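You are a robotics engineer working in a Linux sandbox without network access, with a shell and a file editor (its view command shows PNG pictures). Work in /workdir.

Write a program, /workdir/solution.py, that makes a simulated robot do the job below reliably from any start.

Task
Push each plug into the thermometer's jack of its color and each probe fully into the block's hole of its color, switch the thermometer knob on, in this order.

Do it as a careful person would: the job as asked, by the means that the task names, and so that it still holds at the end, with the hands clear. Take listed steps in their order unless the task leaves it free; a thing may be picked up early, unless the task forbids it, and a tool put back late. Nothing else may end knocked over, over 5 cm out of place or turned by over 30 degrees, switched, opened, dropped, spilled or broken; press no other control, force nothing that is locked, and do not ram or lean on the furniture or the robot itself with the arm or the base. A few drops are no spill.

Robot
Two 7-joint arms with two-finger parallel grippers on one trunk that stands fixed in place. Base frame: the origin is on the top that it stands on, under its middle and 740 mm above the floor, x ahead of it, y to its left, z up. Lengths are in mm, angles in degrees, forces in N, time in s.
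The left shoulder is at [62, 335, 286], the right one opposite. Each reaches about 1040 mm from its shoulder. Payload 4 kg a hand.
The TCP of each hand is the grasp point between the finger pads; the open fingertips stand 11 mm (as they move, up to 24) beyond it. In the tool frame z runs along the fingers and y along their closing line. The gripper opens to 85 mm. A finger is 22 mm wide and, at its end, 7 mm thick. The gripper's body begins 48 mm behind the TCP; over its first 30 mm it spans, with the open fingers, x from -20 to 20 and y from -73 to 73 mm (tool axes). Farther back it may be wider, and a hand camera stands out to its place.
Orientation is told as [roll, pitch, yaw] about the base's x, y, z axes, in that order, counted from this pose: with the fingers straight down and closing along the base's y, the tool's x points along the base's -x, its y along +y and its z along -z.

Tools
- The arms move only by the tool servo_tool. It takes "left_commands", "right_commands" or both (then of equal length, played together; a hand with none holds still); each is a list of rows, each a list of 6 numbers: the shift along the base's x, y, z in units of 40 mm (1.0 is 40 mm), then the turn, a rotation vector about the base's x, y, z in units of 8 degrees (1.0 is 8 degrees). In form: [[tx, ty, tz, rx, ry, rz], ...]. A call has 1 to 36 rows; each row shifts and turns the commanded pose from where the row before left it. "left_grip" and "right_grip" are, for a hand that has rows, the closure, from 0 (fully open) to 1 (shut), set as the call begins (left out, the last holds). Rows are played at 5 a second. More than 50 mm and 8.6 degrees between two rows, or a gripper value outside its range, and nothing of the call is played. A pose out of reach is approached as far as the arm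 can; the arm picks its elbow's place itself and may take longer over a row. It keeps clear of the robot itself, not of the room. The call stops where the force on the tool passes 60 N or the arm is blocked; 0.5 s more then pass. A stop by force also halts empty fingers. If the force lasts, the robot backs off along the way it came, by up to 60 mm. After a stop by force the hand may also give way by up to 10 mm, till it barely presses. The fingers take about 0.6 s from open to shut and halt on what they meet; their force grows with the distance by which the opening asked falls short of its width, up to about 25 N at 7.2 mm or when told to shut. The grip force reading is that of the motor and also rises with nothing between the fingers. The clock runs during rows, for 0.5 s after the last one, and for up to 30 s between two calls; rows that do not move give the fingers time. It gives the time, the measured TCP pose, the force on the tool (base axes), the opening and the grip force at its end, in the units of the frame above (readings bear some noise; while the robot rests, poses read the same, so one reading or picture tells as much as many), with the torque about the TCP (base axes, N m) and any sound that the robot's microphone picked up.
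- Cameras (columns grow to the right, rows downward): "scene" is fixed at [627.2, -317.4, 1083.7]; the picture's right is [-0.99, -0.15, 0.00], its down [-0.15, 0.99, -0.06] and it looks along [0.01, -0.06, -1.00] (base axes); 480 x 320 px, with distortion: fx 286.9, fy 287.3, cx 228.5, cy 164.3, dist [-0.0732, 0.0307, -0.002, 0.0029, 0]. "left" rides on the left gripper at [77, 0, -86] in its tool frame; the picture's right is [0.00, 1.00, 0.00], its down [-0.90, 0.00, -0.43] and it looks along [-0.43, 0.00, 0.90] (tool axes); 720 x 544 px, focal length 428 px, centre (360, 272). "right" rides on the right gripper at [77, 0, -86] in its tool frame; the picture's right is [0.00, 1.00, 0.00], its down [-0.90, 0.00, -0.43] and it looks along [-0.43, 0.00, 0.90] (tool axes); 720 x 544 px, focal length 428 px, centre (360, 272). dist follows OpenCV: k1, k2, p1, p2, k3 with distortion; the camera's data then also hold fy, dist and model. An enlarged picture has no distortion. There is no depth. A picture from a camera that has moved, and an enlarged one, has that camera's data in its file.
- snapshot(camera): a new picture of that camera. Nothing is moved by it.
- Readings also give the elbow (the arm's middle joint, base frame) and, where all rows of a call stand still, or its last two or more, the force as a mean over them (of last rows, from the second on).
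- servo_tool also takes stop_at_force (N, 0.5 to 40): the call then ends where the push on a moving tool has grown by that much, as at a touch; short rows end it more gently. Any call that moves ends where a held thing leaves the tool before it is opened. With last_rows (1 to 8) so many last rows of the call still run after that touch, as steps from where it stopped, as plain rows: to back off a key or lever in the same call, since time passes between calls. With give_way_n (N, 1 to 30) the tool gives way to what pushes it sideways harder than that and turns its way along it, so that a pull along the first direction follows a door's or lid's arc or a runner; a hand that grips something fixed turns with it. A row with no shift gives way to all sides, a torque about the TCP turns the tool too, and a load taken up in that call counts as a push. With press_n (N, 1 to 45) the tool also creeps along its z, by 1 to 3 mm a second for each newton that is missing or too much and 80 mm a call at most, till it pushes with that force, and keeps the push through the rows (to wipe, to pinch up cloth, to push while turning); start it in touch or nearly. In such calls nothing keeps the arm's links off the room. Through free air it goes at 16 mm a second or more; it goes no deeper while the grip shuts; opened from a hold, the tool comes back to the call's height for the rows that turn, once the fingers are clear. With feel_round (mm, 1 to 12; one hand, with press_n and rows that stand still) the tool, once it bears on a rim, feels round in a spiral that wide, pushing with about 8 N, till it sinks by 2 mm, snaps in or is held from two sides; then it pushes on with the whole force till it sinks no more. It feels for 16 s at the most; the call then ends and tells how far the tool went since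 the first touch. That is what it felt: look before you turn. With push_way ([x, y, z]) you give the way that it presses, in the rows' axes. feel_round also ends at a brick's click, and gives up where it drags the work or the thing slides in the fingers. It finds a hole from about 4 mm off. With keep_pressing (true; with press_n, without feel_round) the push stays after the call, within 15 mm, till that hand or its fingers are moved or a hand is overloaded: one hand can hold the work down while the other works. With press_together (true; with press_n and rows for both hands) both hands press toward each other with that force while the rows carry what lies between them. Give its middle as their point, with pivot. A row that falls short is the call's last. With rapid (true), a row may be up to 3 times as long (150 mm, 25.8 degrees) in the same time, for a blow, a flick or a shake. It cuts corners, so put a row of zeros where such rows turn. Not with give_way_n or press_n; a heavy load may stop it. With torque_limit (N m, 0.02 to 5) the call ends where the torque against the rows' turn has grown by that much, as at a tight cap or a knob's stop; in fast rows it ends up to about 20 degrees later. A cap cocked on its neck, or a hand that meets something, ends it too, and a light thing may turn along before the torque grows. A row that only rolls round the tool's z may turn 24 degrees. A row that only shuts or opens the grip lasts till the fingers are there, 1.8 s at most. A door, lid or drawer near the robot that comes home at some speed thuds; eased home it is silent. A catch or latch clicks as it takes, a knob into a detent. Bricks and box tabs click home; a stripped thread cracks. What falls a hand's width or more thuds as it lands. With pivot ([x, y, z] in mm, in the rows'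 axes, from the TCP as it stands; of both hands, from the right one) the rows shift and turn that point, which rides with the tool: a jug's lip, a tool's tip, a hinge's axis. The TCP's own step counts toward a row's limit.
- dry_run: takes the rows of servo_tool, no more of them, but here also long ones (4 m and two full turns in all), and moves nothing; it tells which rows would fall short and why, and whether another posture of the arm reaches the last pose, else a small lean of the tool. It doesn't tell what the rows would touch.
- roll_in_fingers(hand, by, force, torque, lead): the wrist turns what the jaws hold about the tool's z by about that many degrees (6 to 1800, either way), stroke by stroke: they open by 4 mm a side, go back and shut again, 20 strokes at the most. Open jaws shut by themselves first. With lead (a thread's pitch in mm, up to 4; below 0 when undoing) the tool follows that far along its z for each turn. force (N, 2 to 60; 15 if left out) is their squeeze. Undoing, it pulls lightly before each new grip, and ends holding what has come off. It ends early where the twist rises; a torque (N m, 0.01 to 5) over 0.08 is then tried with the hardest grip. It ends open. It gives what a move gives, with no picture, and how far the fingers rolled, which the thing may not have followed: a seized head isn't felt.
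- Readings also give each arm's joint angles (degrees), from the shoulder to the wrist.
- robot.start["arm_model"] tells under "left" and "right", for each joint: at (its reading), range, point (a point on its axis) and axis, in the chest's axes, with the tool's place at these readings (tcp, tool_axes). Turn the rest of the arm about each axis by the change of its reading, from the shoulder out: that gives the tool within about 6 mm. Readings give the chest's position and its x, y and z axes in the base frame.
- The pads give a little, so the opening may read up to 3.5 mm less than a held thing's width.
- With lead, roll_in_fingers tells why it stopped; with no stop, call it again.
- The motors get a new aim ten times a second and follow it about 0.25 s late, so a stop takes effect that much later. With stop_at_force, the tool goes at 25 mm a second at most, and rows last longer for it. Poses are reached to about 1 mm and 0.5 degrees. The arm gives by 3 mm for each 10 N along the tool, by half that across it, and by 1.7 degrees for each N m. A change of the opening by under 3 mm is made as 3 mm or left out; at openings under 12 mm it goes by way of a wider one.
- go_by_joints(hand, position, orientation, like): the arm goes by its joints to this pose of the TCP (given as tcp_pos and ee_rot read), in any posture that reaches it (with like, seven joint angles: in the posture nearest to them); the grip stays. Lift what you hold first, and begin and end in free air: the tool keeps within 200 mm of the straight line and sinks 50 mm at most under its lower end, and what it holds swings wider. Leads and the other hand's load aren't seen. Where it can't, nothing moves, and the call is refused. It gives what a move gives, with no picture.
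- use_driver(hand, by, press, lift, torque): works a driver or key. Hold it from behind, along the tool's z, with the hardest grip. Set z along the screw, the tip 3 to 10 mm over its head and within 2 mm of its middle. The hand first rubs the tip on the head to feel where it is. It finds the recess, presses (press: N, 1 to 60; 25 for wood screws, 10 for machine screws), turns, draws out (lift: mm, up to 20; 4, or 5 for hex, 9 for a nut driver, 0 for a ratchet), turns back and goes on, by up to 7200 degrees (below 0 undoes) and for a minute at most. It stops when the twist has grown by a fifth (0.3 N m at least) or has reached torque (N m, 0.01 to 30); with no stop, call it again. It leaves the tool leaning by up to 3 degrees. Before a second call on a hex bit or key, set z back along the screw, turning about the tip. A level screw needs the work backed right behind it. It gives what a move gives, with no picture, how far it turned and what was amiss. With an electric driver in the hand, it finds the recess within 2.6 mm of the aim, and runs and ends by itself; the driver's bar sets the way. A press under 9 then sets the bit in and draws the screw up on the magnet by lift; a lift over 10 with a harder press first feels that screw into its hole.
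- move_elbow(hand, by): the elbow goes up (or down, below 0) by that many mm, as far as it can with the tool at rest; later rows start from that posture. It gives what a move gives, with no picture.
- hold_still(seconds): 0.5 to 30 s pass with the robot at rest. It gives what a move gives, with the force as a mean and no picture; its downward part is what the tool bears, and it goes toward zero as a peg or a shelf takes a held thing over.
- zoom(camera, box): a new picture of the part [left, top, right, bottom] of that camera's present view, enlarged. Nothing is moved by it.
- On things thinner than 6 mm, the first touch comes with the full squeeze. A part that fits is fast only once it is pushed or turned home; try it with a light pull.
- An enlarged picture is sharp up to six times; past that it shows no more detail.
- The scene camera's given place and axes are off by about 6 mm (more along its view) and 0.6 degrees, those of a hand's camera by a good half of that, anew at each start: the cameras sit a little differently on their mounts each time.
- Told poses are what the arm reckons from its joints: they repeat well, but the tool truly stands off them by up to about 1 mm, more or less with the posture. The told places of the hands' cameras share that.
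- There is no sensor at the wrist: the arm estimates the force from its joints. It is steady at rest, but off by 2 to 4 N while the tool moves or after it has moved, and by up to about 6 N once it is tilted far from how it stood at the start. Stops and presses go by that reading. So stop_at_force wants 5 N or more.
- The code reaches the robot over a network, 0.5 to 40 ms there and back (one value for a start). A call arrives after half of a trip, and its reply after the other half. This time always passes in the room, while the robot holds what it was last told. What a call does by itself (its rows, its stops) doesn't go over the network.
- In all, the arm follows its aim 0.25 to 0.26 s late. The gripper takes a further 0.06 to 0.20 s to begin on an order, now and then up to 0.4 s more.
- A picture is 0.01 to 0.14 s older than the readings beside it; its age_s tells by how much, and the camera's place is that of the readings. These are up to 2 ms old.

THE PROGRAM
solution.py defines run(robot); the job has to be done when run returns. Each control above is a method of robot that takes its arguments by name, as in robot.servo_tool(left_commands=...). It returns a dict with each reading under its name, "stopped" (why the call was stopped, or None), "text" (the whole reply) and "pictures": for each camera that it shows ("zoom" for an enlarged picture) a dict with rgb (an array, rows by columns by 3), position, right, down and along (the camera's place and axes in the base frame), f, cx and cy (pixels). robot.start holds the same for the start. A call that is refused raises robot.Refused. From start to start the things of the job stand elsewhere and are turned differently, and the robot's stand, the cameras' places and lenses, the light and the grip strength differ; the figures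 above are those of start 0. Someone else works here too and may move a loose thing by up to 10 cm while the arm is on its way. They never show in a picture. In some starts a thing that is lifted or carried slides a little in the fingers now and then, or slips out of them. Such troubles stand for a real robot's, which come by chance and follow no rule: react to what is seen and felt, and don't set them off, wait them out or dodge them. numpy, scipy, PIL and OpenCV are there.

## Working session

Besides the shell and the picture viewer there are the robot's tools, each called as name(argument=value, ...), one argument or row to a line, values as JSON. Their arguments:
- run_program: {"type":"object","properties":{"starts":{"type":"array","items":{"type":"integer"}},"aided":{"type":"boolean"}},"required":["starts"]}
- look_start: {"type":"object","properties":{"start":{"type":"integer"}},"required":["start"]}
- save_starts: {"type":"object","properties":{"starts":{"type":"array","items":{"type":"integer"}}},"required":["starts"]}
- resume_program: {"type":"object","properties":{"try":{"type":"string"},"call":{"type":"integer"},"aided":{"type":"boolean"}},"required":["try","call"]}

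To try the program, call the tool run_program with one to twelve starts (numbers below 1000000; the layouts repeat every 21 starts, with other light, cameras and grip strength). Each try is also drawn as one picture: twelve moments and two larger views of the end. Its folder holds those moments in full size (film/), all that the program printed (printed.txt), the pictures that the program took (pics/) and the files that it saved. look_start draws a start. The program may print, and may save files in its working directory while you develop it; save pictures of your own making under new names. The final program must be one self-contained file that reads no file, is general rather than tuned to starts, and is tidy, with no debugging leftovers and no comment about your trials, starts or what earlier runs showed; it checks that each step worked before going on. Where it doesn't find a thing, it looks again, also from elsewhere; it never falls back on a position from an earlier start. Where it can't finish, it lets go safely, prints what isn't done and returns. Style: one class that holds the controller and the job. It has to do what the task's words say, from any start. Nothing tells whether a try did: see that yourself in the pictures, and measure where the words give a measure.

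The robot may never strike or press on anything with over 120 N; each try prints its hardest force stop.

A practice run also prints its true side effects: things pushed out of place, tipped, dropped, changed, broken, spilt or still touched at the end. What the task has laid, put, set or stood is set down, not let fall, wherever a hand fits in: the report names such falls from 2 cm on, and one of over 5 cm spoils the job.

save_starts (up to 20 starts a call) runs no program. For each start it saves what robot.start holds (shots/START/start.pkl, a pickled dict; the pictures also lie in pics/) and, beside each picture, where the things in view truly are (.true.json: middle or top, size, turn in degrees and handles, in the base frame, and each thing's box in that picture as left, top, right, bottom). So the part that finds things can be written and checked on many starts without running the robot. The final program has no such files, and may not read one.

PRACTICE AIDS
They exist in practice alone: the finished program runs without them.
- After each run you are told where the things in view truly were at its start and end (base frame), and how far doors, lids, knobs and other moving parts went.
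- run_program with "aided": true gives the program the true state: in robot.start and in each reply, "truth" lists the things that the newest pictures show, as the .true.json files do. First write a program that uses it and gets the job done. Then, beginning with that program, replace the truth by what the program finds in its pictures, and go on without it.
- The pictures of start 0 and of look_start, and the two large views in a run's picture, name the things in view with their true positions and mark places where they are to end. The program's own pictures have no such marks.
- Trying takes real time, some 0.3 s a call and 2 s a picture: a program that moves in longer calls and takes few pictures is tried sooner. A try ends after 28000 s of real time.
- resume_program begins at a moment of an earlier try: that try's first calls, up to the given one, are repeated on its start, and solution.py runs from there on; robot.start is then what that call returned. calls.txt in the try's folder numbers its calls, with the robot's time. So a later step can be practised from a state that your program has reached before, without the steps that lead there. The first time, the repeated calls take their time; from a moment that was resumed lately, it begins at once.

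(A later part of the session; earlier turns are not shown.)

```bash
cd /workdir && cat src/c_see.py
```

```text
    # ------------------------------------------------------------------ pictures

    def view_of(self, picture):
        """A picture with its camera, a soft mask for each colour and the fingers' shadow."""
        rgb = cv2.GaussianBlur(picture["rgb"].astype(np.float32), (0, 0), 0.7) + 6
        red, blue = np.log(rgb[..., 0] / rgb[..., 1]), np.log(rgb[..., 2] / rgb[..., 1])
        wood = np.clip((0.35 * red - 0.6 * blue) / 0.4825, 0, 1)
        vivid = np.hypot(red - 0.35 * wood, blue + 0.6 * wood)
        hue = np.degrees(np.arctan2(blue + 0.3, red - 0.2))
        masks = {name: np.clip((vivid / level - 0.3) / 0.7, 0, 1)
                 * (np.abs(self.wrap(hue - middle)) < width)
                 for name, (middle, width, level) in self.COLOURS.items()}
        rows, columns = np.indices(red.shape) + 0.5
        rays = self.unit(np.dstack([columns - picture["cx"], rows - picture["cy"],
                                    np.full(red.shape, picture["f"])]))
        told = np.stack([picture[name] for name in ("right", "down", "along")], 1)
        view = Record(rgb=np.sqrt(rgb), shade=np.log(rgb.mean(2)), masks=masks, rays=rays,
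                      f=picture["f"], middle=np.array([picture["cx"], picture["cy"]]) - 0.5,
                      told_origin=np.array(picture["position"]), told_axes=told,
                      tool=(self.tcp, self.axes))
        view.origin, view.axes = self.mounted(view, self.mount)
        in_tool = rays @ (self.axes.T @ view.axes).T
        origin = (view.origin - self.tcp) @ self.axes
        hidden = np.zeros(red.shape, bool)
        for face in (12.0, 4.0, -4.0, -12.0):
            reach = (face - origin[0]) / np.minimum(in_tool[..., 0], -1e-3)
            y, z = (origin[k] + reach * in_tool[..., k] for k in (1, 2))
            beside, behind = np.abs(y) - self.opening / 2, self.finger_reach(self.opening) - z
            hidden |= (behind > -1) & (beside > -0.7) & ((beside < 17) | (behind > 32 + face))
        view.open = (~hidden).astype(np.float32)
        return view

    @staticmethod
    def finger_reach(opening):
        """How far the fingertips stand beyond the TCP."""
        return float(np.interp(opening, [12, 34, 60, 85], [24, 23.3, 19, 11]))

    @staticmethod
    def mounted(view, mount):
        """The camera's place and axes, corrected for how it sits on its mount."""
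        return (view.told_origin + view.told_axes @ mount[:3],
                view.told_axes @ Rotation.from_rotvec(mount[3:], degrees=True).as_matrix())

    @staticmethod
    def project(view, points):
        local = (points - view.origin) @ view.axes
        return view.f * local[..., :2] / np.maximum(local[..., 2:], 1.0) + view.middle

    def sample(self, view, image, points):
        """The image's values at a two-dimensional array of points in the room."""
        pixels = np.clip(self.project(view, points), -9, 9999).astype(np.float32)
        return cv2.remap(image, pixels[..., 0], pixels[..., 1], cv2.INTER_LINEAR)

    def plane_grid(self, centre, half, step=1.0, yaw=0.0):
        """A level square of points; columns run along `yaw` and rows to its left."""
        span = np.arange(-half, half + step / 2, step)
        return (centre + span[None, :, None] * self.heading(yaw)
                + span[:, None, None] * self.heading(yaw + 90))

    @staticmethod
    def on_level(origin, rays, height):
        return origin + rays * ((height - origin[2]) / np.minimum(rays[..., 2:], -1e-3))

    # ------------------------------------------------------------------ thermometer and block

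    def find_rack(self, view, kind, near, half, known=None):
        """Finds a row of five coloured discs at the height of this rack, or returns None."""
        size, step = self.RACKS[kind], 2.0
        grid = self.plane_grid(np.array([near[0], near[1], size.top]), half + 100, step)
        radius = np.hypot(*np.mgrid[-10:11, -10:11]) * step
        inside, ring = (radius > 5) & (radius < 13), (radius > 15.5) & (radius < 20)
        kernel = (inside / inside.sum() - ring / ring.sum()).astype(np.float32)
        discs = {name: cv2.filter2D(self.sample(view, mask * view.open, grid), -1, kernel)
                 for name, mask in view.masks.items()}
        slots = [discs[name] for name in known.order] if known else [np.max(list(discs.values()), 0)] * 5
        facing = self.bearing(near - self.shoulder) - 90
        best, count = (0.0,), len(grid) - 100
        for yaw in known.yaw + np.arange(-30, 31, 1.5) if known else facing + np.arange(-90, 90, 1.5):
            shifts = np.round(50 + np.outer(np.arange(-2, 3), self.heading(yaw)[:2])
                              * self.SOCKET_STEP / step).astype(int)
            total = sum(disc[y:y + count, x:x + count] for disc, (x, y) in zip(slots, shifts))
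            y, x = np.unravel_index(total.argmax(), total.shape)
            if total[y, x] > best[0]:
                best = total[y, x], yaw, grid[y + 50, x + 50], shifts + (x, y)
        if best[0] < (1.9 if known else 3.5):
            return None
        order = known.order if known else [max(discs, key=lambda name: discs[name][y, x])
                                           for x, y in best[3]]
        if len(set(order)) < 5:
            return None
        return Record(kind=kind, centre=best[2], yaw=float(best[1]), order=order, **vars(size))

    def disc_middles(self, view, rack):
        """Rays (camera axes) to the middles of the discs whose rims show, and their places."""
        spokes = self.heading(np.arange(0, 360, 7.5))
        radii = self.DISC_RADIUS + np.arange(-4.875, 4, 0.25)
        rays, places = [], []
        for slot, colour in enumerate(rack.order):
            centre = self.socket(rack, colour)
            clear = view.open - sum(mask for name, mask in view.masks.items() if name != colour)
            for _ in range(3):
                points = centre + spokes[:, None] * radii[None, :, None]
                profile = self.sample(view, view.masks[colour], points)
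                level = profile[:, :4].mean(1)
                good = ((level > 0.6) & (profile[:, -4:].mean(1) < 0.15)
                        & (self.sample(view, clear, points).min(1) > 0.6))
                if good.sum() < 12:
                    break
                edge = 0.25 * np.minimum(profile[good] / level[good, None], 1).sum(1) - 4.5
                fit = least_squares(lambda x: np.append(spokes[good, :2] @ x[:2] + x[2] - edge, x[2] / 2),
                                    np.zeros(3), loss="cauchy", f_scale=0.3)
                centre = centre + [*fit.x[:2], 0]
            if good.sum() >= 24 and np.sum(np.abs(fit.fun) < 0.5) >= 22:
                rays.append((centre - view.origin) @ view.axes)
                places.append((slot - 2) * self.SOCKET_STEP)
        return np.reshape(rays, (-1, 3)), np.array(places)

    def disc_errors(self, view, mount, discs, top, pose):
        origin, axes = self.mounted(view, mount)
        points = self.on_level(origin, discs[0] @ axes.T, top)
        return (points[:, :2] - pose[:2] - np.outer(discs[1], self.heading(pose[2])[:2])).ravel()

    def refine_rack(self, view, rack):
        """The rack fitted to the rims of its discs, or None where too few of them show."""
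        discs = self.disc_middles(view, rack)
        if len(discs[1]) < 2:
            return None
        fit = least_squares(lambda pose: self.disc_errors(view, self.mount, discs, rack.top, pose),
                            [*rack.centre[:2], rack.yaw], loss="soft_l1", f_scale=0.4)
        misses = np.sort(np.linalg.norm(fit.fun.reshape(-1, 2), axis=1))
        if misses[-2 if len(misses) > 3 else -1] > 0.7 + 0.008 * np.ptp(discs[1]):
            return None
        return Record(**{**vars(rack), "centre": np.array([*fit.x[:2], rack.top]), "yaw": fit.x[2]})

    def calibrate(self, sightings):
        """Fits the camera's mount to (view, rack) pairs seen from several sides."""
        kinds = list(self.RACKS)
        discs = [self.disc_middles(view, rack) for view, rack in sightings]
        racks = {rack.kind: rack for _, rack in sightings}

        def errors(x):
            poses = dict(zip(kinds, x[6:].reshape(2, 3)))
            return np.concatenate([self.disc_errors(view, x[:6], seen, rack.top, poses[rack.kind])
                                   for (view, rack), seen in zip(sightings, discs)]
                                  + [x[:3] / 3.0, x[3:6] / 0.25])

        start = np.concatenate([self.mount] + [[*racks[kind].centre[:2], racks[kind].yaw]
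                                               for kind in kinds])
        fit = least_squares(errors, start)
        return fit.x[:6], float(np.sqrt(np.mean(fit.fun[:-6] ** 2)))

    def find_table(self, view, rack):
        """The table's front edge: the longest step from dark to bright before the thermometer."""
        best = (0.0,)
        for yaw in rack.yaw + np.arange(-25, 25.1, 0.5):
            grid = self.plane_grid(rack.centre * (1, 1, 0), 330, 3.0, yaw)[:72]
            seen = self.sample(view, view.open, grid) > 0.99
            strip = self.sample(view, view.shade, grid)
            steps = (np.clip(strip[2:] - strip[:-2], -0.5, 0.5) * (seen[2:] & seen[:-2])).sum(1)
            if steps.max() > best[0]:
                best = steps.max(), yaw, grid[steps.argmax() + 1, 110]
        if best[0] < 12:
            return None
        return Record(yaw=best[1], front=best[2], along=self.heading(best[1]),
                      inward=self.heading(best[1] + 90))

    # ------------------------------------------------------------------ plugs and probes

    def outside(self, origin, rays, part, pin=False):
        """How far each ray passes outside a part's coloured outline, or that of its pin."""
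        size = self.PARTS[part.kind]
        offset, cos = origin - part.centre, rays @ part.axis
        sin = np.sqrt(np.maximum(1 - cos ** 2, 1e-6))
        across = np.abs(rays @ np.cross(part.axis, offset)) / sin
        along = (offset @ part.axis - cos * (rays @ offset)) / sin
        end, wide = size.half, 0.65 * size.radius
        pieces = [(2 - end - size.pin, -end, 2.0)] if pin else [
            (-end, end, size.radius), (end, end + 3, wide), (end + 3, end + 6, wide / 2 + 1.2),
            (end + 6, end + 10, 2.5), (end + 10, end + 14, 1.6)]
        return np.min([np.maximum(across - radius,
                                  np.abs(along - (low + high) / 2 * sin) - (high - low) / 2 * sin
                                  - np.abs(cos) * np.sqrt(np.maximum(radius ** 2 - across ** 2, 0)))
                       for low, high, radius in pieces], 0)

    def patch(self, view, part, margin):
        """The pixels round a part that nothing hides: their rays and colour values."""
        distance = np.linalg.norm(part.centre - view.origin)
        x, y = self.project(view, part.centre).astype(int)
        half, stride = int((40 + margin) * 1.5 * view.f / distance), max(1, int(0.6 * view.f / distance))
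        window = np.s_[max(y - half, 0):max(y + half, 0):stride, max(x - half, 0):max(x + half, 0):stride]
        rays = view.rays[window].reshape(-1, 3) @ view.axes.T
        others = sum(mask[window] for name, mask in view.masks.items() if name != part.colour)
        keep = ((view.open[window] - others).ravel() > 0.6) & (self.outside(view.origin, rays, part) < margin)
        for rack in self.racks.values():
            keep &= np.linalg.norm(self.on_level(view.origin, rays, rack.top) - self.socket(rack, part.colour),
                                   axis=1) > self.DISC_RADIUS + 1
        return Record(origin=view.origin, rays=rays[keep], pixel=distance / view.f, stride=stride,
                      values=view.masks[part.colour][window].ravel()[keep])

    def fit_outline(self, views, shape, spread):
        """Fits shape(x), a part, to its colour in the views; x stays within about `spread` of 0.

        The part comes back with its misfit (0 is perfect), the share of it that was in view and
        the share of it in which its colour was missing.
        """
        x = np.zeros(len(spread))
        for blur in (1.5, 0.0):
            patches = [self.patch(view, shape(x), 3 + 3 * blur) for view in views]

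            def cover(patch, part):
                gap = self.outside(patch.origin, patch.rays, part) + self.THINNING.get(part.colour, 0) * patch.pixel
                return 0.5 - 0.5 * np.tanh(gap / (2 * max(blur, 0.55 * patch.pixel)))

            def errors(x):
                part = shape(x)
                return np.concatenate([(cover(p, part) - p.values) * p.pixel * p.stride for p in patches]
                                      + [0.5 * x / spread])

            x = least_squares(errors, x, max_nfev=20, xtol=1e-3, ftol=1e-4, method="lm").x
        part = shape(x)
        patches = [self.patch(view, part, 5) for view in views]
        models = [cover(patch, part) for patch in patches]
        part.misfit = max(float(np.sum((model - patch.values) ** 2) + 1) / (model.sum() + 1)
                          for model, patch in zip(models, patches))
        part.missing = max(float(model @ (1 - patch.values) + 1) / (model.sum() + 1)
                           for model, patch in zip(models, patches))
        half = self.PARTS[part.kind].half
        line = part.centre + np.linspace(-half - 3, half + 14, 12)[None, :, None] * part.axis
        part.seen = min(float(self.sample(view, view.open, line).mean()) for view in views)
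        return part

    def fit_lying(self, views, part, free):
        """Refines a part's pose; its height and slope are `free` only with two views or more."""
        yaw, slope = self.bearing(part.axis), np.degrees(np.arcsin(part.axis[2]))

        def shape(x):
            rise = np.radians(slope + x[4])
            return Record(colour=part.colour, kind=part.kind, centre=part.centre + x[:3],
                          axis=self.heading(yaw + x[3]) * np.cos(rise) + UP * np.sin(rise))

        spread = np.array([20, 20, 10, 40, 20] if free else [20, 20, 0.05, 40, 0.1])
        return self.fit_outline(views, shape, spread)

    def within(self, rack, points, margin=0.0):
        """Whether points lie over a rack."""
        offset = points - rack.centre
        behind = offset @ self.heading(rack.yaw + 90)
        return ((np.abs(offset @ self.heading(rack.yaw)) < self.RACK_HALF + margin)
                & (behind > -rack.front - margin) & (behind < rack.back + margin))

    def seated_part(self, colour, kind):
        centre = self.socket(self.racks[kind], colour) + self.PARTS[kind].half * UP
        return Record(colour=colour, kind=kind, centre=centre, axis=UP)

    def find_parts(self, view, colour):
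        """The plugs and probes of a colour that lie loose in the view, best fit first."""
        rays = view.rays @ view.axes.T
        mask = (view.masks[colour] * view.open > 0.45) & (rays[..., 2] < -0.25)
        for kind, rack in self.racks.items():
            on_top = self.on_level(view.origin, rays[mask], rack.top)
            loose = np.linalg.norm(on_top - self.socket(rack, colour), axis=1) > self.DISC_RADIUS + 2
            if (colour, kind) in self.seated:
                loose &= self.outside(view.origin, rays[mask], self.seated_part(colour, kind)) > 2.5
            mask[mask] = loose
        mask = cv2.morphologyEx(mask.astype(np.uint8), cv2.MORPH_CLOSE, np.ones((3, 3), np.uint8))
        pixel = (view.origin[2] - 6) / np.maximum(-rays[..., 2], 0.25) / view.f
        width = cv2.distanceTransform(mask, cv2.DIST_L2, 5) * pixel
        count, labels = cv2.connectedComponents((width > 3.9).astype(np.uint8))
        found = []
        for label in range(1, count):
            blob = rays[labels == label]
            floor = 0.0
            for rack in self.racks.values():
                if self.within(rack, self.on_level(view.origin, blob.mean(0), rack.top + 6)):
                    floor = rack.top
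            points = self.on_level(view.origin, blob, floor + 6.5)
            centre = points.mean(0)
            inward = (centre - self.table.front) @ self.table.inward
            if (len(points) < 8 or width[labels == label].max() > 11
                    or not -15 < inward < self.TABLE_DEPTH + 15 or np.ptp(points, axis=0).max() > 80):
                continue
            axis = np.linalg.eigh(np.cov(points.T))[1][:, 2]
            guesses = [Record(colour=colour, kind=kind, axis=self.heading(self.bearing(axis) + flip),
                              centre=np.array([*centre[:2], floor + size.radius]))
                       for (kind, size), flip in product(self.PARTS.items(), (0, 180))
                       if (colour, kind) not in self.seated]
            fits = [self.fit_lying([view], guess, False) for guess in guesses]
            found += sorted((fit for fit in fits if fit.seen > 0.95), key=lambda fit: fit.misfit)[:1]
        return sorted((part for part in found if part.misfit < 0.25), key=lambda part: part.misfit)

    def fit_held(self, first, second, hole):
        """The held part, in the room, fitted to two views with different things behind it.

        Its body is the colour that both views share, and what changes between them lies behind
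        it. Its rear face is brighter than its side. A needle shows against the disc round `hole`.
        """
        part, axes = self.in_room(self.held, second.tool), second.tool[1]
        size, origin = self.PARTS[part.kind], second.origin
        ways = np.stack([part.axis, axes[:, 1], np.cross(part.axis, axes[:, 1])])
        scale = np.linalg.norm(part.centre - origin) / second.f
        body = np.minimum(1.5 * np.minimum(first.masks[part.colour], second.masks[part.colour]), 1)
        change = np.linalg.norm(2 * np.log(first.rgb / second.rgb), axis=2)
        # Between the pads the body mirrors the fingers, so colour that is missing counts little
        # unless something behind it shows there. The cord does not count at all.
        behind = 0.2 + 0.8 * np.clip((change - 0.5) / 0.4, 0, 1)
        thick = cv2.morphologyEx(body, cv2.MORPH_OPEN, cv2.getStructuringElement(cv2.MORPH_ELLIPSE, (21, 21)))
        thick[int(self.project(second, part.centre + size.half * part.axis)[1]):] = 1
        window = np.s_[190:450:2, 310:410]
        free = ((second.open > 0) & (body < thick + 0.3))[window]
        rays, body, behind = second.rays[window][free] @ second.axes.T, body[window][free], behind[window][free]
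        disc = self.plane_grid(hole, 12.5, 0.5)
        radius = np.linalg.norm(disc - hole, axis=2)
        others = sum(mask for name, mask in second.masks.items() if name != part.colour)
        shown = ((radius > 3.8) & (radius < 12.5) & (self.sample(second, second.open - others, disc) > 0.7)
                 & (part.kind == "probe"))
        disc_rays = self.unit(disc - origin)[shown]
        bare = 1 - self.sample(second, second.masks[part.colour], disc)[shown]
        arc = np.radians(np.arange(-50, 51, 10))[:, None]
        shades = {soft: cv2.GaussianBlur(first.shade + second.shade, (0, 0), 1.5 * soft) / 2 for soft in (1.5, 0.5)}

        def shape(x):
            axis = self.unit(self.turn(axes[:, 1], x[3]) @ part.axis + np.radians(x[4]) * axes[:, 1])
            return Record(colour=part.colour, kind=part.kind, axis=axis,
                          centre=part.centre + x[:3] @ ways + size.half / 2 * (part.axis - axis))

        def errors(x, soft, keep):
            trial = shape(x)
            miss = 0.5 - 0.5 * np.tanh(self.outside(origin, rays[keep], trial) / soft) - body[keep]
            miss *= np.where(miss > 0, behind[keep], 1.0)
            needle = 0.5 - 0.5 * np.tanh(self.outside(origin, disc_rays, trial, True) / soft) - bare
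            spokes = np.cos(arc) * np.cross(axes[:, 1], trial.axis) + np.sin(arc) * axes[:, 1]
            rim = trial.centre + (size.half - 0.7) * trial.axis + np.stack(
                [(size.radius + step) * spokes for step in (-0.5 - soft / 2, 0.5 + soft / 2)])
            face, side = self.sample(second, shades[soft], rim)
            return np.concatenate([1.4 * scale * miss, 0.5 * needle, 2 * np.exp(2 * np.minimum(side - face, 0)),
                                   np.arcsinh(x / (2.5, 2.0, 1.0, 5.0, 0.7))])

        fits = []
        for slide, pitch in product((0, -8, 8), (0, -6, 6, -15, 15, -28, 28)):
            x = np.array([slide, 0, 0, pitch, 0], float)
            for soft, margin in ((1.5, 9), (0.5, 3)):
                keep = self.outside(origin, rays, shape(x)) < margin
                x = least_squares(lambda y: errors(x + y - 1, soft, keep), np.ones(5), method="lm", diff_step=0.1,
                                  max_nfev=70, xtol=1e-3, ftol=1e-3).x + x - 1
            fits.append((np.sum(errors(x, 0.5, np.s_[:]) ** 2), *x))
        misfit, *x = min(fits)
        return Record(**vars(shape(np.array(x))), misfit=misfit)

    def find_hole(self, view, colour, near):
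        """The middle of a socket's dark hole in its bright rim, or None where it does not show."""
        step = 0.2
        grid = self.plane_grid(near, 13, step)
        radius = np.hypot(*np.mgrid[-30:31, -30:31]) * step

        def mean(image, zone):
            return cv2.filter2D(self.sample(view, image, grid), -1, (zone / zone.sum()).astype(np.float32))[30:-30, 30:-30]

        contrast = mean(view.shade, (radius > 2.3) & (radius < 2.9)) - mean(view.shade, radius < 1.8)
        disc = mean(view.masks[colour], radius > 4) * mean(1 - view.masks[colour], radius < 2.8)
        y, x = np.unravel_index((contrast + disc).argmax(), disc.shape)
        return grid[y + 30, x + 30] if contrast[y, x] > 0.3 and disc[y, x] > 0.3 else None

    def standing_out(self, sightings, colour, kind):
        """How far a part stands out of its socket, by its rear end in (view, rack) pairs.

        None if it is not seen there.
        """
        size = self.PARTS[kind]
        steps = np.mgrid[-2.8:3:0.7, -2.8:3:0.7, -2:size.pin + 1:0.5].reshape(3, -1).T
        scores = -0.003 * np.sum(steps[:, :2] ** 2, 1)
        for view, rack in sightings:
            end = self.socket(rack, colour) + (2 * size.half - 1.5) * UP
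            across = self.unit(np.cross(UP, view.origin - end))
            arc = np.radians(np.r_[-145:146:10])
            spokes = np.outer(np.cos(arc), np.cross(across, UP)) + np.outer(np.sin(arc), across)
            inner = np.vstack([end + (size.radius - 0.9) * spokes] + [
                end + rise * UP + side * width * across for side in (-1, 1) for rise, width in ((7, 2.2), (9, 1.8))])
            outer = inner + 1.6 * np.vstack([spokes, -across, -across, across, across])
            inner, outer = inner + steps[:, None], outer + steps[:, None]
            edge = np.linalg.norm(self.sample(view, view.rgb, inner) - self.sample(view, view.rgb, outer), axis=2)
            inside, around = (self.sample(view, view.masks[colour], points) for points in (inner, outer))
            scores += (inside * (np.minimum(edge / 5, 1) + 1 - around)).mean(1) / 2 / len(sightings)
        return float(steps[scores.argmax(), 2]) if scores.max() > 0.28 else None

    def cord_near(self, view, colour, hole):
        """Whether another lead's cord shows where a part in this hole would pinch it."""
        grid = self.plane_grid(hole + 1.5 * UP, 9, 0.5)
        near = np.linalg.norm(grid - hole, axis=2) < 8.5
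        others = sum(mask for name, mask in view.masks.items() if name != colour) * view.open
        return np.sum(self.sample(view, others, grid)[near] > 0.7) > 30
```

```bash
cd /workdir && cat src/d_move.py
```

```text
    # ------------------------------------------------------------------ reach and clearance

    def posture(self, pose, spare=0.0):
        """Joint angles for a pose with the forearm unrolled; None near a limit or singularity."""
        tcp, axes = pose
        line = tcp - self.hand * axes[:, 2] - self.shoulder
        reach = np.linalg.norm(line)
        if not 300 < reach < self.upper + self.fore - 9 - spare:
            return None
        at_shoulder, at_wrist = (np.degrees(np.arccos((a * a + reach ** 2 - b * b) / (2 * a * reach)))
                                 for a, b in ((self.upper, self.fore), (self.fore, self.upper)))
        bend = self.angle_between(line, axes[:, 2]) - at_wrist
        if not -40 < bend < 112 - spare / 2:
            return None
        hinge = self.unit(np.cross(line, axes[:, 2]))
        arm = self.turn(hinge, -at_shoulder) @ line / reach
        roll = np.degrees(np.arctan2(axes[:, 0] @ hinge, -axes[:, 1] @ hinge))
        if abs(roll) > 160 - spare or arm[2] < -0.2:
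            return None
        swing = self.bearing(arm)
        twist = np.degrees(np.arctan2(hinge @ np.cross(self.heading(swing + 90), arm),
                                      hinge @ self.heading(swing + 90)))
        return np.array([swing, self.angle_between(arm, UP), twist, at_shoulder + at_wrist, 0, bend, roll])

    def strain(self, pose):
        """A cost for poses close to the shoulder or with a straight wrist, where the arm writhes."""
        joints = self.posture(pose)
        return 1.5 * max(0, joints[3] - 108) + 0.5 * max(0, 10 - joints[5])

    def hand_balls(self, opening):
        """Balls (x, y, z, radius in the tool frame) that cover the fingers, and the rest."""
        tip, half = self.finger_reach(opening), opening / 2
        fingers = [(x, side * (half + 3.5), tip - z, 4.5)
                   for x, side, z in product((-7, 0, 7), (-1, 1), (4, 12, 20, 28))]
        body = [(0, side * y, z, radius) for side in (-1, 1) for y, z, radius in (
            (half + 9, tip - 32, 12), (half + 17, tip - 54, 14), (half / 2 + 38, -55, 15),
            (52, -74, 17), (24, -68, 21), (0, -68, 21))]
        body += [(x, y, z, 6) for x, y, z in product((75, 93), (-9, 9), (-106, -84))]
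        body += [(58, y, -148, 26) for y in (-26, 0, 26)]
        body += [(-42, y, z, 15) for y, z in product((-10, 10), (-97, -120))]
        body += [(0, 0, -z, 46) for z in range(125, 330, 40)]
        return np.array(fingers, float), np.array(body, float)

    def rod_distance(self, points, part):
        """How far points are from a part's surface."""
        size = self.PARTS[part.kind]
        offset = points - part.centre
        along = offset @ part.axis
        return np.min([np.linalg.norm(offset - np.clip(along, low, high)[:, None] * part.axis, axis=1) - radius
                       for low, high, radius in ((3 - size.half, size.half, size.radius),
                                                 (-size.half - size.pin, size.half + 10, 2.2))], 0)

    def clearance(self, pose, balls, table=True):
        """The least gap between balls on the tool and the table, wall, racks and seated parts."""
        points = pose[0] + balls[:, :3] @ pose[1].T
        gaps = [points[:, 2] if table else np.full(len(points), np.inf)]
        if self.table:
            inward = (points - self.table.front) @ self.table.inward
            gaps.append(self.TABLE_DEPTH - inward)
            # Nothing is known of the room beside the table, so the arm does not stretch out there.
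            gaps.append(np.maximum(inward + 110, 850 - np.linalg.norm((points - self.shoulder)[:, :2], axis=1)))
        boxes = [(self.on_rack(rack, 0, (rack.back - rack.front) / 2), rack.yaw, self.RACK_HALF,
                  (rack.back + rack.front) / 2, rack.top) for rack in self.racks.values()]
        if "plug" in self.racks:
            meter = self.racks["plug"]
            boxes.append((self.on_rack(meter, *self.KNOB_PLACE), meter.yaw, 8, 15, self.KNOB_TOP))
        for centre, yaw, length, width, top in boxes:
            local = np.abs((points - centre) @ self.turn(UP, yaw)) - (length, width, 0)
            local[:, 2] = points[:, 2] - top
            gaps.append(np.linalg.norm(np.maximum(local, 0), axis=1) + np.minimum(local.max(1), 0))
        gaps += [self.rod_distance(points, self.seated_part(*name)) for name in self.seated]
        return float((np.min(gaps, 0) - balls[:, 3]).min())

    @staticmethod
    def between(start, end, about, step, turn=7.5):
        """Poses from after `start` up to `end` that carry the tool's point `about` straight."""
        first, last = (tcp + axes @ about for tcp, axes in (start, end))
        spin = Rotation.from_matrix(end[1] @ start[1].T).as_rotvec(degrees=True)
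        length = np.linalg.norm(last - first) + np.radians(np.linalg.norm(spin)) * np.linalg.norm(about)
        count = int(max(1, np.ceil(length / step), np.ceil(np.linalg.norm(spin) / turn)))
        shares = np.arange(1, count + 1) / count
        turned = Rotation.from_rotvec(np.outer(shares, spin), degrees=True).as_matrix() @ start[1]
        return [(first + share * (last - first) - axes @ about, axes) for share, axes in zip(shares, turned)]

    def drawn_in(self, poses, about, centre, limit):
        """The poses, shifted level so that the tool's point `about` strays no farther from
        `centre` than `limit`, or than it is in the first or last of them."""
        offsets = [tcp + axes @ about - centre for tcp, axes in poses]
        limit = max(limit, np.linalg.norm(offsets[0]), np.linalg.norm(offsets[-1]))
        excess = [np.linalg.norm(offset[:2]) - np.sqrt(max(limit ** 2 - offset[2] ** 2, 0)) for offset in offsets]
        return [(tcp - max(over, 0) * self.unit(offset * (1, 1, 0)), axes)
                for (tcp, axes), offset, over in zip(poses, offsets, excess)]

    def route(self, goal, height):
        """Poses that lead to the goal at `height` or as much above it as needed; None if none."""
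        start, balls = (self.tcp, self.axes), np.vstack(self.hand_balls(self.opening))
        if self.held:
            size = self.PARTS[self.held.kind]
            rod = self.held.centre + np.outer(np.linspace(2 - size.half - size.pin, size.half, 9), self.held.axis)
            balls = np.vstack([balls, np.c_[rod, np.full(9, 3.0)]])
        margin = min(8.0, self.clearance(start, balls) - 1.5, self.clearance(goal, balls) - 1.5)
        middle = (start[0] + goal[0]) / 2
        outward = self.unit((middle - self.shoulder) * (1, 1, 0))
        upright = (self.shoulder * (1, 1, 0) + outward * min(540, (middle - self.shoulder) @ outward)
                   + middle[2] * UP, self.leaning(outward, UP, 0))
        for via, rise, draw in product(([], [upright]), (0, 30, 70, 120, 180), (0, 60)):
            level = max(height, min(start[0][2], goal[0][2])) + rise
            stops = [start]
            for tcp, axes in [start] + via + [goal]:
                lift = max(level - tcp[2], 0)
                back = self.unit((self.shoulder - tcp) * (1, 1, 0)) * min(draw, lift / 2)
                stops.append((tcp + lift * UP + back, axes))
            stops.append(goal)
            poses = [start] + [pose for a, b in zip(stops, stops[1:]) if a[0] is not b[0]
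                               for pose in self.between(a, b, np.zeros(3), 22 if self.held else 36)]
            poses = self.drawn_in(poses, -self.hand * UP, self.shoulder, self.upper + self.fore - 25)
            if self.held and (self.held.colour, "plug") in self.seated:
                poses = self.drawn_in(poses, self.held.centre + 30 * self.held.axis,
                                      self.socket(self.racks["plug"], self.held.colour) + 40 * UP, self.SLACK_REACH)
            poses = [pose for a, b in zip(poses, poses[1:]) for pose in self.between(a, b, np.zeros(3), 45, 8)]
            joints = [self.posture(pose) for pose in poses]
            wound = np.sum(self.wrap(np.diff([self.bearing(axes[:, 1]) for _, axes in poses])))
            if (all(q is not None for q in joints[6:] + joints[-1:]) and not (self.held and abs(wound) > 190)
                    and np.all(np.abs(np.diff([q[6] for q in joints if q is not None])) < 60)
                    and all(self.clearance(pose, balls) >= margin for pose in poses)):
                return poses
        return None

    # ------------------------------------------------------------------ motion

    def read(self, reply):
        self.tcp = np.array(reply["right_tcp_pos"], float)
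        self.axes = (Rotation.from_euler("xyz", reply["right_ee_rot"], degrees=True).as_matrix()
                     @ np.diag([-1.0, 1.0, -1.0]))
        self.opening, self.joints = reply["right_grip_width"], reply["right_joint angles"]
        self.force = np.array(reply["right_force"], float)
        return reply

    def play(self, poses, rest=0, **options):
        """Leads the tool through poses, then rests for some rows. Returns the last reply."""
        rows, (tcp, axes) = [], (self.tcp, self.axes)
        for pose in poses:
            spin = Rotation.from_matrix(pose[1] @ axes.T).as_rotvec(degrees=True)
            rows.append([*((pose[0] - tcp) / 40).tolist(), *(spin / 8).tolist()])
            tcp, axes = pose
        rows += [[0.0] * 6] * rest
        for first in range(0, len(rows), 36):
            reply = self.read(self.robot.servo_tool(right_commands=rows[first:first + 36], **options))
            self.snapped |= "snap" in reply["text"]
            if reply["stopped"]:
                break
        return reply

    def move(self, pose, step=20.0, about=(0.0, 0.0, 0.0), **options):
        return self.play(self.between((self.tcp, self.axes), pose, np.array(about), step), **options)

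    def shift(self, offset, step=20.0, **options):
        return self.move((self.tcp + offset, self.axes), step, **options)

    def settle(self, pose, about):
        """Moves to a pose and trims what the arm misses sideways at the tool's point `about`."""
        self.move(pose, about=about, rest=1)
        for _ in range(2):
            miss = (pose[0] + pose[1] @ about - self.tcp - self.axes @ about) * (1, 1, 0)
            if np.linalg.norm(miss) < 0.8:
                break
            self.shift(miss, rest=1)

    def open_to(self, width):
        return self.play([], rest=3, right_grip=float(np.clip(1 - width / 85, 0, 1)))

    def ease_off(self):
        """Takes back a press, which otherwise outlasts its call."""
        self.play([], rest=6, press_n=4, push_way=[0, 0, -1])

    def lower(self, depth, early):
        """Lowers the hand till it touches something. True if it did.

        The force reading can jump as the arm sets off, so a touch in the first `early` mm
        only counts when it comes again.
        """
        top = self.tcp[2]
        for _ in range(3):
            touched = self.shift((top - depth - self.tcp[2]) * UP, 3, stop_at_force=6)["stopped"]
            if not touched or top - self.tcp[2] > early:
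                break
        return bool(touched)

    def travel(self, goal, height=0.0):
        """Goes to a pose by a clear route."""
        for _ in range(5):
            poses = self.route(goal, height)
            if poses:
                stopped = self.play(poses, rest=1)["stopped"] or ""
                self.check_hold()
                if np.linalg.norm(self.tcp - goal[0]) < 5 and np.trace(self.axes.T @ goal[1]) > 2.997:
                    return
                # A tug of the cord reads as if the part had left the fingers.
                if "left the tool" in stopped:
                    continue
            self.unwind(self.tcp * (1, 1, 0) + max(self.tcp[2], 190) * UP, self.axes)
        raise self.Setback("the hand does not get where it is sent")

    def unwind(self, tcp, axes):
        """Lifts the hand and takes it to a pose, or near it, with the arm in its usual posture."""
        self.shift(max(0, 190 - self.tcp[2]) * UP)
        angles = Rotation.from_matrix(axes @ np.diag([-1.0, 1.0, -1.0])).as_euler("xyz", degrees=True)
        for draw in (0, 60, 120):
            place = tcp + draw * self.unit((self.shoulder - tcp) * (1, 1, 0))
            joints = self.posture((place, axes))
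            if joints is None:
                continue
            for like in (joints.tolist(), self.joints):
                with suppress(self.robot.Refused):
                    self.read(self.robot.go_by_joints(hand="right", position=place.tolist(),
                                                      orientation=angles.tolist(), like=like))
                    return

    def go_home(self):
        """Takes the empty hand up and back over the table's edge, with the elbow overhead."""
        outward = self.unit((self.racks["plug"].centre - self.shoulder) * (1, 1, 0))
        home = self.shoulder + 390 * outward + 50 * UP, self.leaning(outward, UP, 0)
        with suppress(self.Setback):
            self.travel(home, self.safe_height())
        if np.abs(self.posture(home) - self.joints).max() > 60:
            self.unwind(*home)

    def check_hold(self):
        if self.held and self.opening < 0.6 * self.held_width:
            raise self.Setback("it slipped from the fingers")

    # ------------------------------------------------------------------ looking about

    def look(self):
        return self.view_of(self.robot.snapshot(camera="right")["pictures"]["right"])

    def safe_height(self):
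        """How high the empty hand travels to pass over the cords of what is seated."""
        return max([120.0] + [self.RACKS[kind].top + 150 for _, kind in self.seated])

    def look_at(self, target, distance, tilt=12.0, swing=0.0):
        """Takes a picture of a place from about that distance, tilt and swing round it."""
        home = self.table.yaw - 90 if self.table else self.bearing(self.shoulder - target)
        balls = np.vstack(self.hand_balls(self.opening))
        choices = product((0, 40, 90, 160), (0, -12, 12, 24), (0, -25, 25, -50, 50, -75))
        for farther, steeper, aside in sorted(choices, key=lambda c: c[0] / 3 + abs(c[1]) + abs(c[2]) / 3):
            side, slant = self.heading(home + swing + aside), np.radians(tilt + steeper)
            axes = self.leaning(UP, side, 74.5 - tilt - steeper)
            camera = target + (distance + farther) * (UP * np.cos(slant) + side * np.sin(slant))
            pose = camera - axes @ self.CAMERA, axes
            if (self.posture(pose, 10) is not None and self.clearance(pose, balls) > 30
                    and self.route(pose, self.safe_height())):
                self.travel(pose, self.safe_height())
                return self.look()
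        raise self.Setback("no place to look from")

    def update_racks(self, view):
        """Measures anew the racks that the view shows, and returns their kinds."""
        seen = set()
        for kind, rack in self.racks.items():
            for half in (10, 130):
                found = self.find_rack(view, kind, rack.centre, half, rack)
                found = found and self.refine_rack(view, found)
                if found:
                    self.racks[kind] = found
                    seen.add(kind)
                    break
        return seen

    def survey(self):
        """Finds the thermometer, the block and the table, and calibrates the hand camera."""
        for direction in (5, -20, 30, 5):
            target = (self.shoulder + 520 * self.heading(direction)) * (1, 1, 0)
            view = self.look_at(target, 520, 10 if direction else 25)
            racks = {kind: self.find_rack(view, kind, target, 320) for kind in self.RACKS}
            table = all(racks.values()) and self.find_table(view, racks["plug"])
            if table:
                break
        else:
            raise self.Setback("the thermometer and the block are not to be seen")
        self.racks, self.table = racks, table
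        views, sightings = [view], [(view, rack) for rack in racks.values()]
        for distance, tilt, swing in ((300, 15, 0), (300, 8, 45), (280, 25, -60), (240, 42, 0)):
            views.append(self.look_at(sum(rack.centre for rack in self.racks.values()) / 2, distance, tilt, swing))
            sightings += [(views[-1], self.racks[kind]) for kind in self.update_racks(views[-1])]
        mount, error = self.calibrate(sightings)
        if error > 1.2:
            raise self.Setback("the pictures of the sockets do not agree")
        self.mount = mount
        for view in views:
            view.origin, view.axes = self.mounted(view, mount)
        self.update_racks(views[1])
        self.table = self.find_table(views[0], self.racks["plug"]) or self.table

    def note_parts(self, view, colours):
        """Remembers where the view shows loose parts, and returns the names of those."""
        found = {}
        for colour in colours:
            for part in reversed(self.find_parts(view, colour)):
                found[colour, part.kind] = part
        self.loose.update(found)
        return set(found)

    def table_point(self, along, inward):
        """A point of the table, measured along it from the thermometer and in from its edge."""
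        middle = (self.racks["plug"].centre - self.table.front) @ self.table.along
        return self.table.front + (middle + along) * self.table.along + inward * self.table.inward

    def sweep(self, wanted):
        """Looks over the table, part by part, till all the wanted parts have been seen."""
        self.loose, self.overview = {}, []
        if self.joints[1] < -20:
            self.go_home()
        for along, inward, distance, tilt, swing in ((-90, 190, 460, 8, 0), (230, 180, 430, 15, -30),
                                                     (0, 230, 380, 0, 0), (-200, 200, 380, 15, 40),
                                                     (380, 220, 400, 20, -45), (0, 80, 380, 25, 0)):
            view = self.look_at(self.table_point(along, inward), distance, tilt, swing)
            self.update_racks(view)
            self.note_parts(view, self.COLOURS)
            self.overview.append(view)
            if set(wanted) <= set(self.loose):
                break
```

```bash
cd /workdir && sed -n 1,270p src/e_job.py
```

```text
    # ------------------------------------------------------------------ gripping

    def grip(self, part, lean, twist, slide, roll=0):
        """A grip from above, with the pads' lowest corner just clear of what the part lies on.

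        The hand leans toward the cord, is twisted about the vertical and rolled about the part.
        It grips at `slide` from the middle of the body, which may be out on the pin. Twisted by
        a right angle, it grips the body's two ends above the pin, which needs no room beside it;
        `slide` then sets it off sideways.
        """
        size = self.PARTS[part.kind]
        side = self.unit(UP - part.axis * part.axis[2])
        along = self.turn(side, twist) @ part.axis
        axes = self.leaning(along, self.turn(along, roll) @ side, lean)
        if abs(twist) == 90:
            square, width, leeway, opening = twist, 2 * size.half, 7.0, 2 * size.half + 14
            spot, point = part.centre, np.array([slide, 0, self.finger_reach(width) + 0.55 * size.radius])
        else:
            square, width, leeway = 180 * round(twist / 180), 2 * size.radius if slide > -size.half - 8 else 4.0, 1.2
            skew = np.radians(abs(twist - square))
            opening = width / np.cos(skew) + 20 * np.tan(skew) + (7 if roll else 11)
            cos, sin = np.cos(np.radians(lean)), np.sin(np.radians(lean))
            x = np.clip(lean / 6, -6, 6) if abs(lean) < 50 else np.sign(lean) * 7.5
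            depth = size.radius - 0.7 - (opening / 2 + 6) * np.tan(np.radians(abs(roll)))
            spot, point = part.centre + slide * part.axis, np.array([x, 0, 24 + (11 * abs(sin) - x * sin - depth) / cos])
        return Record(lean=lean, twist=twist, square=square, slide=slide, roll=roll, point=point, width=width,
                      leeway=leeway, opening=opening, spot=spot, pose=(spot - axes @ point, axes))

    def in_tool(self, part, pose):
        return Record(colour=part.colour, kind=part.kind, centre=(part.centre - pose[0]) @ pose[1],
                      axis=part.axis @ pose[1])

    def in_room(self, part, pose):
        return Record(colour=part.colour, kind=part.kind, centre=pose[0] + pose[1] @ part.centre,
                      axis=pose[1] @ part.axis)

    def grip_risk(self, part, grip, views, spare=3):
        """What the fingers would meet besides the part: other parts, and cords in the views."""
        fingers, body = self.hand_balls(grip.opening)
        above = grip.pose[0] + 55 * UP, grip.pose[1]
        if self.posture(grip.pose, 2 * spare) is None or self.posture(above, 2 * spare) is None:
            return None
        grip.room = min(self.clearance(grip.pose, body) - 1,
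                        self.clearance((grip.pose[0] + spare * UP, grip.pose[1]), fingers, False) + 2)
        if grip.room < spare:
            return None
        closing = grip.pose[1][:, 1]
        ground = (grip.spot - 3 * UP + np.linspace(-1, 1, 25)[:, None, None] * closing * (grip.opening / 2 + 8)
                  + np.linspace(-9, 9, 9)[None, :, None] * np.cross(closing, UP))
        risk = self.strain(grip.pose) + sum(25 for miss in self.missed if np.linalg.norm(grip.spot - miss) < 5)
        risk += sum(10 * max(0, 4 - self.rod_distance(ground.reshape(-1, 3), other).min())
                    for name, other in self.loose.items() if name != (part.colour, part.kind))
        for view in views:
            beside = self.outside(view.origin, self.unit(ground - view.origin).reshape(-1, 3), part) > 2
            risk += 250 / len(views) * sum(np.mean(self.sample(view, mask, ground).ravel() * (beside | (name != part.colour)))
                                           for name, mask in view.masks.items())
        return risk

    def choose_grip(self, part, view, final):
        """The best grip for seating a part (`final`) or for merely moving it; None if none."""
        if final:
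            slides = (6, 3) if part.kind == "plug" else (7, 0, 12, -7)
            options = [(abs(lean - 33) * 0.8 + abs(twist) * 0.7 + abs(slide - slides[0]) * 0.6, lean, twist, slide)
                       for lean, twist, slide in product((33, 28, 38, 23), (0, -10, 10, -20, 20), slides)]
        else:
            slides = (0, 6, -6) if part.kind == "plug" else (0, -9, 9, -35, -48, -62)
            options = [(abs(lean) * 0.15 + abs(twist) * 0.6 + abs(slide) * 0.4 + abs(roll) * 2 + flip / 20,
                        lean, twist + flip, slide, roll)
                       for lean, twist, slide, flip, roll in product(
                           (0, -20, 20, -35, 35, -45, -55, 50), (0, -15, 15, -28, 28, -40, 40, -50, 50),
                           slides, (0, 180), (0, -12, 12))
                       if not roll or abs(twist) < 20 and slide > -10]
            options += [(55 + abs(lean) * 0.2 + abs(slide), lean, twist, slide, 0)
                        for lean, twist, slide in product((0, -7, 7, -15, 15, -25, 25), (-90, 90), (0, -6, 6))]
        best = None
        for cost, *option in sorted(options):
            if best and cost >= best.cost:
                break
            grip = self.grip(part, *option)
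            risk = self.grip_risk(part, grip, [view])
            if risk is not None and (best is None or cost + risk < best.cost):
                best, grip.cost = grip, cost + risk
        return best

    def inspect(self, name):
        """A close look at a loose part where it was last seen; it is sought if it has gone."""
        for _ in range(3):
            if name not in self.loose:
                self.sweep([name])
            if name in self.loose:
                view = self.look_at(self.loose[name].centre, 250, 8)
                self.update_racks(view)
                if name in self.note_parts(view, self.COLOURS):
                    return self.loose[name], view
                del self.loose[name]
        raise self.Setback("it is not to be seen")

    def hover(self, part, view, grip):
        """Goes over a part and checks its place from there. Returns the part as it then appears."""
        self.open_to(max(grip.opening, 45))
        self.travel((grip.pose[0] + 55 * UP, grip.pose[1]), self.safe_height())
        views = [view, self.look()]
        flat, guesses = self.fit_lying(views, part, False), [part]
        if flat.misfit > 0.3:
            ray = (view.origin - part.centre) / (view.origin - part.centre)[2]
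            guesses += [Record(colour=part.colour, kind=part.kind, centre=part.centre + rise * ray,
                               axis=self.unit(self.heading(self.bearing(part.axis)) + slope * UP))
                        for rise, slope in product((-15, 0, 15, 30, 50), (-0.6, 0, 0.6))]
        size = self.PARTS[part.kind]
        raised = [fit for fit in (self.fit_lying(views, guess, True) for guess in guesses)
                  if fit.centre[2] > size.radius + size.half * abs(fit.axis[2]) - 2 and fit.misfit < flat.misfit - 0.04]
        found = min([flat] + raised, key=lambda fit: fit.misfit)
        if found.missing > 0.45:
            raise self.Setback("it no longer lies where it was seen")
        return found

    def pick(self, part, grip):
        """Grips a part from just above it and lifts it."""
        self.open_to(grip.opening)
        self.settle((grip.pose[0] + 16 * UP, grip.pose[1]), grip.point)
        if self.lower(19, 8):
            self.shift(0.7 * UP)
        self.play([], rest=4, right_grip=1.0)
        if not grip.width - 2 < self.opening < grip.width + grip.leeway:
            self.missed.append(grip.spot)
            self.open_to(grip.opening)
            self.shift(-55 * self.axes[:, 2])
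            raise self.Setback("the fingers did not close on it alone")
        straight = self.grip(part, grip.lean, grip.square, grip.slide, grip.roll)
        self.held = self.in_tool(part, (straight.pose[0] + self.tcp - grip.pose[0], straight.pose[1]))
        self.held.centre[1], self.held_width = 0.0, grip.width
        self.source, self.upward = part, self.axes[2]
        self.loose.pop((part.colour, part.kind), None)
        self.shift(45 * UP, 12)
        self.check_hold()

    def take(self, name, for_seating):
        """Finds a part and picks it up. Returns whether the grip serves for seating it,
        or None where it cannot be gripped."""
        part, view = self.inspect(name)
        for _ in range(3):
            final = for_seating and self.choose_grip(part, view, True)
            grip = final or self.choose_grip(part, view, False)
            if grip is None:
                return None
            seen, part = part, self.hover(part, view, grip)
            grip = self.grip(part, grip.lean, grip.twist, grip.slide, grip.roll)
            if np.linalg.norm(part.centre - seen.centre) < 6 and self.grip_risk(part, grip, [], 0) is not None:
                self.pick(part, grip)
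                return bool(final)
        raise self.Setback("it lies otherwise than it seemed")

    def laying(self, part):
        """The grip in which the hand lays what it holds as `part`, leaning as it did to take it."""
        side = self.unit(np.cross(self.held.axis, self.upward))
        axes = (np.stack([part.axis, np.cross(part.axis, UP), UP], 1)
                @ np.stack([self.held.axis, side, np.cross(side, self.held.axis)]))
        return Record(pose=(part.centre - axes @ self.held.centre, axes), opening=self.held_width + 14,
                      spot=part.centre + (20 * UP - self.held.centre) @ self.held.axis * part.axis)

    def draw_forward(self):
        """Draws a plug taken up beside the racks forward, so its cord does not ride over the block."""
        inward = (self.source.centre - self.table.front) @ self.table.inward
        if self.held.kind == "plug" and inward > 170:
            pose = self.tcp - (inward - 120) * self.table.inward, self.axes
            if self.posture(pose) is not None and self.route(pose, 0):
                self.travel(pose)

    def lay_down(self):
        """Lays the held part on a free spot before the thermometer, where it can be regripped."""
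        size = self.PARTS[self.held.kind]
        now = self.in_room(self.held, (self.tcp, self.axes))
        source = self.source.centre + 60 * self.source.axis
        cord = self.bearing(source - self.table_point(0, 60))
        spots = []
        for along, inward, yaw in product(range(-200, 181, 20), range(50, 111, 10), range(-15, 196, 15)):
            part = Record(colour=now.colour, kind=now.kind, axis=self.heading(self.table.yaw + yaw),
                          centre=self.table_point(along, inward) + size.radius * UP)
            line = part.centre + np.outer(np.linspace(-size.half - size.pin, size.half + 35, 12), part.axis)
            edge = ((line - self.table.front) @ self.table.inward).min()
            if edge < 25 or any(self.within(rack, line, 22).any() for rack in self.racks.values()):
                continue
            crowd = sum(max(0, 35 - self.rod_distance(line, other).min()) for other in self.loose.values())
            spots.append((0.5 * abs(self.wrap(self.table.yaw + yaw - cord)) + 2 * crowd + max(0, 55 - edge)
                          + 0.12 * np.linalg.norm(part.centre - source)
                          + max(0, 50 - np.linalg.norm(part.centre - self.source.centre)), len(spots), part))
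        best = None
        for cost, _, part in sorted(spots):
            if best and cost >= best[0]:
                break
            turned = [Record(**{**vars(part), "axis": self.turn(UP, angle) @ part.axis}) for angle in (-20, 0, 20)]
            grips = [self.grip(other, 28, 0, 6) for other in turned] + [self.laying(part)]
            risks = [self.grip_risk(other, grip, self.overview) for other, grip in zip(turned + [part], grips)]
            if None in risks:
                continue
            cost += np.mean(risks) + 3 * max(0, 12 - min(grip.room for grip in grips[:3]))
            above = grips[-1].pose[0] + 30 * UP, grips[-1].pose[1]
            if (best is None or cost < best[0]) and self.route(above, self.CARRY_HEIGHT[part.kind]):
                best = cost, part, above
        if best is None:
            raise self.Setback("there is no free spot to lay it down")
        _, part, above = best
        self.travel(above, self.CARRY_HEIGHT[part.kind])
        self.let_go(part)

    def let_go(self, part):
        """Lowers the held part on to the table, to lie as `part`, and draws the hand away."""
        height = self.in_room(self.held, (self.tcp, self.axes)).centre[2] - part.centre[2]
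        self.lower(height + 6, height - 8)
        self.loose[part.colour, part.kind], self.held = part, None
        self.open_to(self.held_width + 14)
        self.shift(-30 * self.axes[:, 2] + 45 * UP)

    def tow(self, name):
        """Draws a lead whose one end is out of reach toward the robot by its other end."""
        other = name[0], "plug" if name[1] == "probe" else "probe"
        if other in self.seated or self.take(other, False) is None:
            raise self.Setback("there is no way to grip it")
        self.lay_down()
        self.loose.pop(name, None)

    # ------------------------------------------------------------------ seating

    def tip(self, part):
        size = self.PARTS[part.kind]
        return part.centre - (size.half + size.pin) * part.axis

    def tip_height(self, hole):
        return (self.tcp + self.axes @ self.tip(self.held))[2] - hole[2]

    def upright(self, point, back):
        """The pose that stands the held part upright, tip at a point, with the hand toward `back`."""
        side = self.unit(np.cross((0, 1, 0), self.held.axis))
        axes = (np.stack([UP, back, np.cross(UP, back)], 1)
                @ np.stack([self.held.axis, side, np.cross(self.held.axis, side)]))
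        return point - axes @ self.tip(self.held), axes

    def approach_side(self, hole):
        """The level direction from which the hand best comes to a socket."""
        balls = np.vstack(self.hand_balls(2 * self.PARTS[self.held.kind].radius + 12))
        options = []
        for swing in range(-40, 61, 10):
            back = self.heading(self.racks[self.held.kind].yaw - 90 + swing)
            poses = [self.upright(hole + offset, back) for offset in
                     (-self.PARTS[self.held.kind].pin * UP, 30 * UP, 60 * UP + 60 * back)]
            gap = self.clearance((poses[0][0] + 2 * UP, poses[0][1]), balls)
            if gap > -3 and all(self.posture(pose, 10) is not None for pose in poses):
                options.append((abs(swing) + 12 * max(0, 3 - gap), swing, back))
        if not options:
            raise self.Setback("the hand cannot come to its socket")
        return min(options)[2]

    def touch_top(self, hole, back, sides):
        """Feels for the rack's top beside a hole, and corrects the held part's place by it.

        What a picture leaves open is the distance, so the part is shifted along the line of sight.
        """
        heights = []
        for side in sides:
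            self.move(self.upright(hole + 11 * UP + 6.5 * side * np.cross(UP, back), back), about=self.tip(self.held))
            unloaded = self.force[2]
            if not self.lower(26, 5):
                raise self.Setback("its tip does not meet the socket")
            heights.append(self.tip_height(hole) + 0.15 * (self.force[2] - unloaded))
            self.shift(5 * UP)
        sight = self.unit(self.tip(self.held) - self.CAMERA)
        self.held.centre = self.held.centre - sight * min(heights) / (self.axes @ sight)[2]

    def brush(self, hole, back, radius):
        """Pushes cords away from a hole with the held part's tip, in a spiral just over the top."""
```

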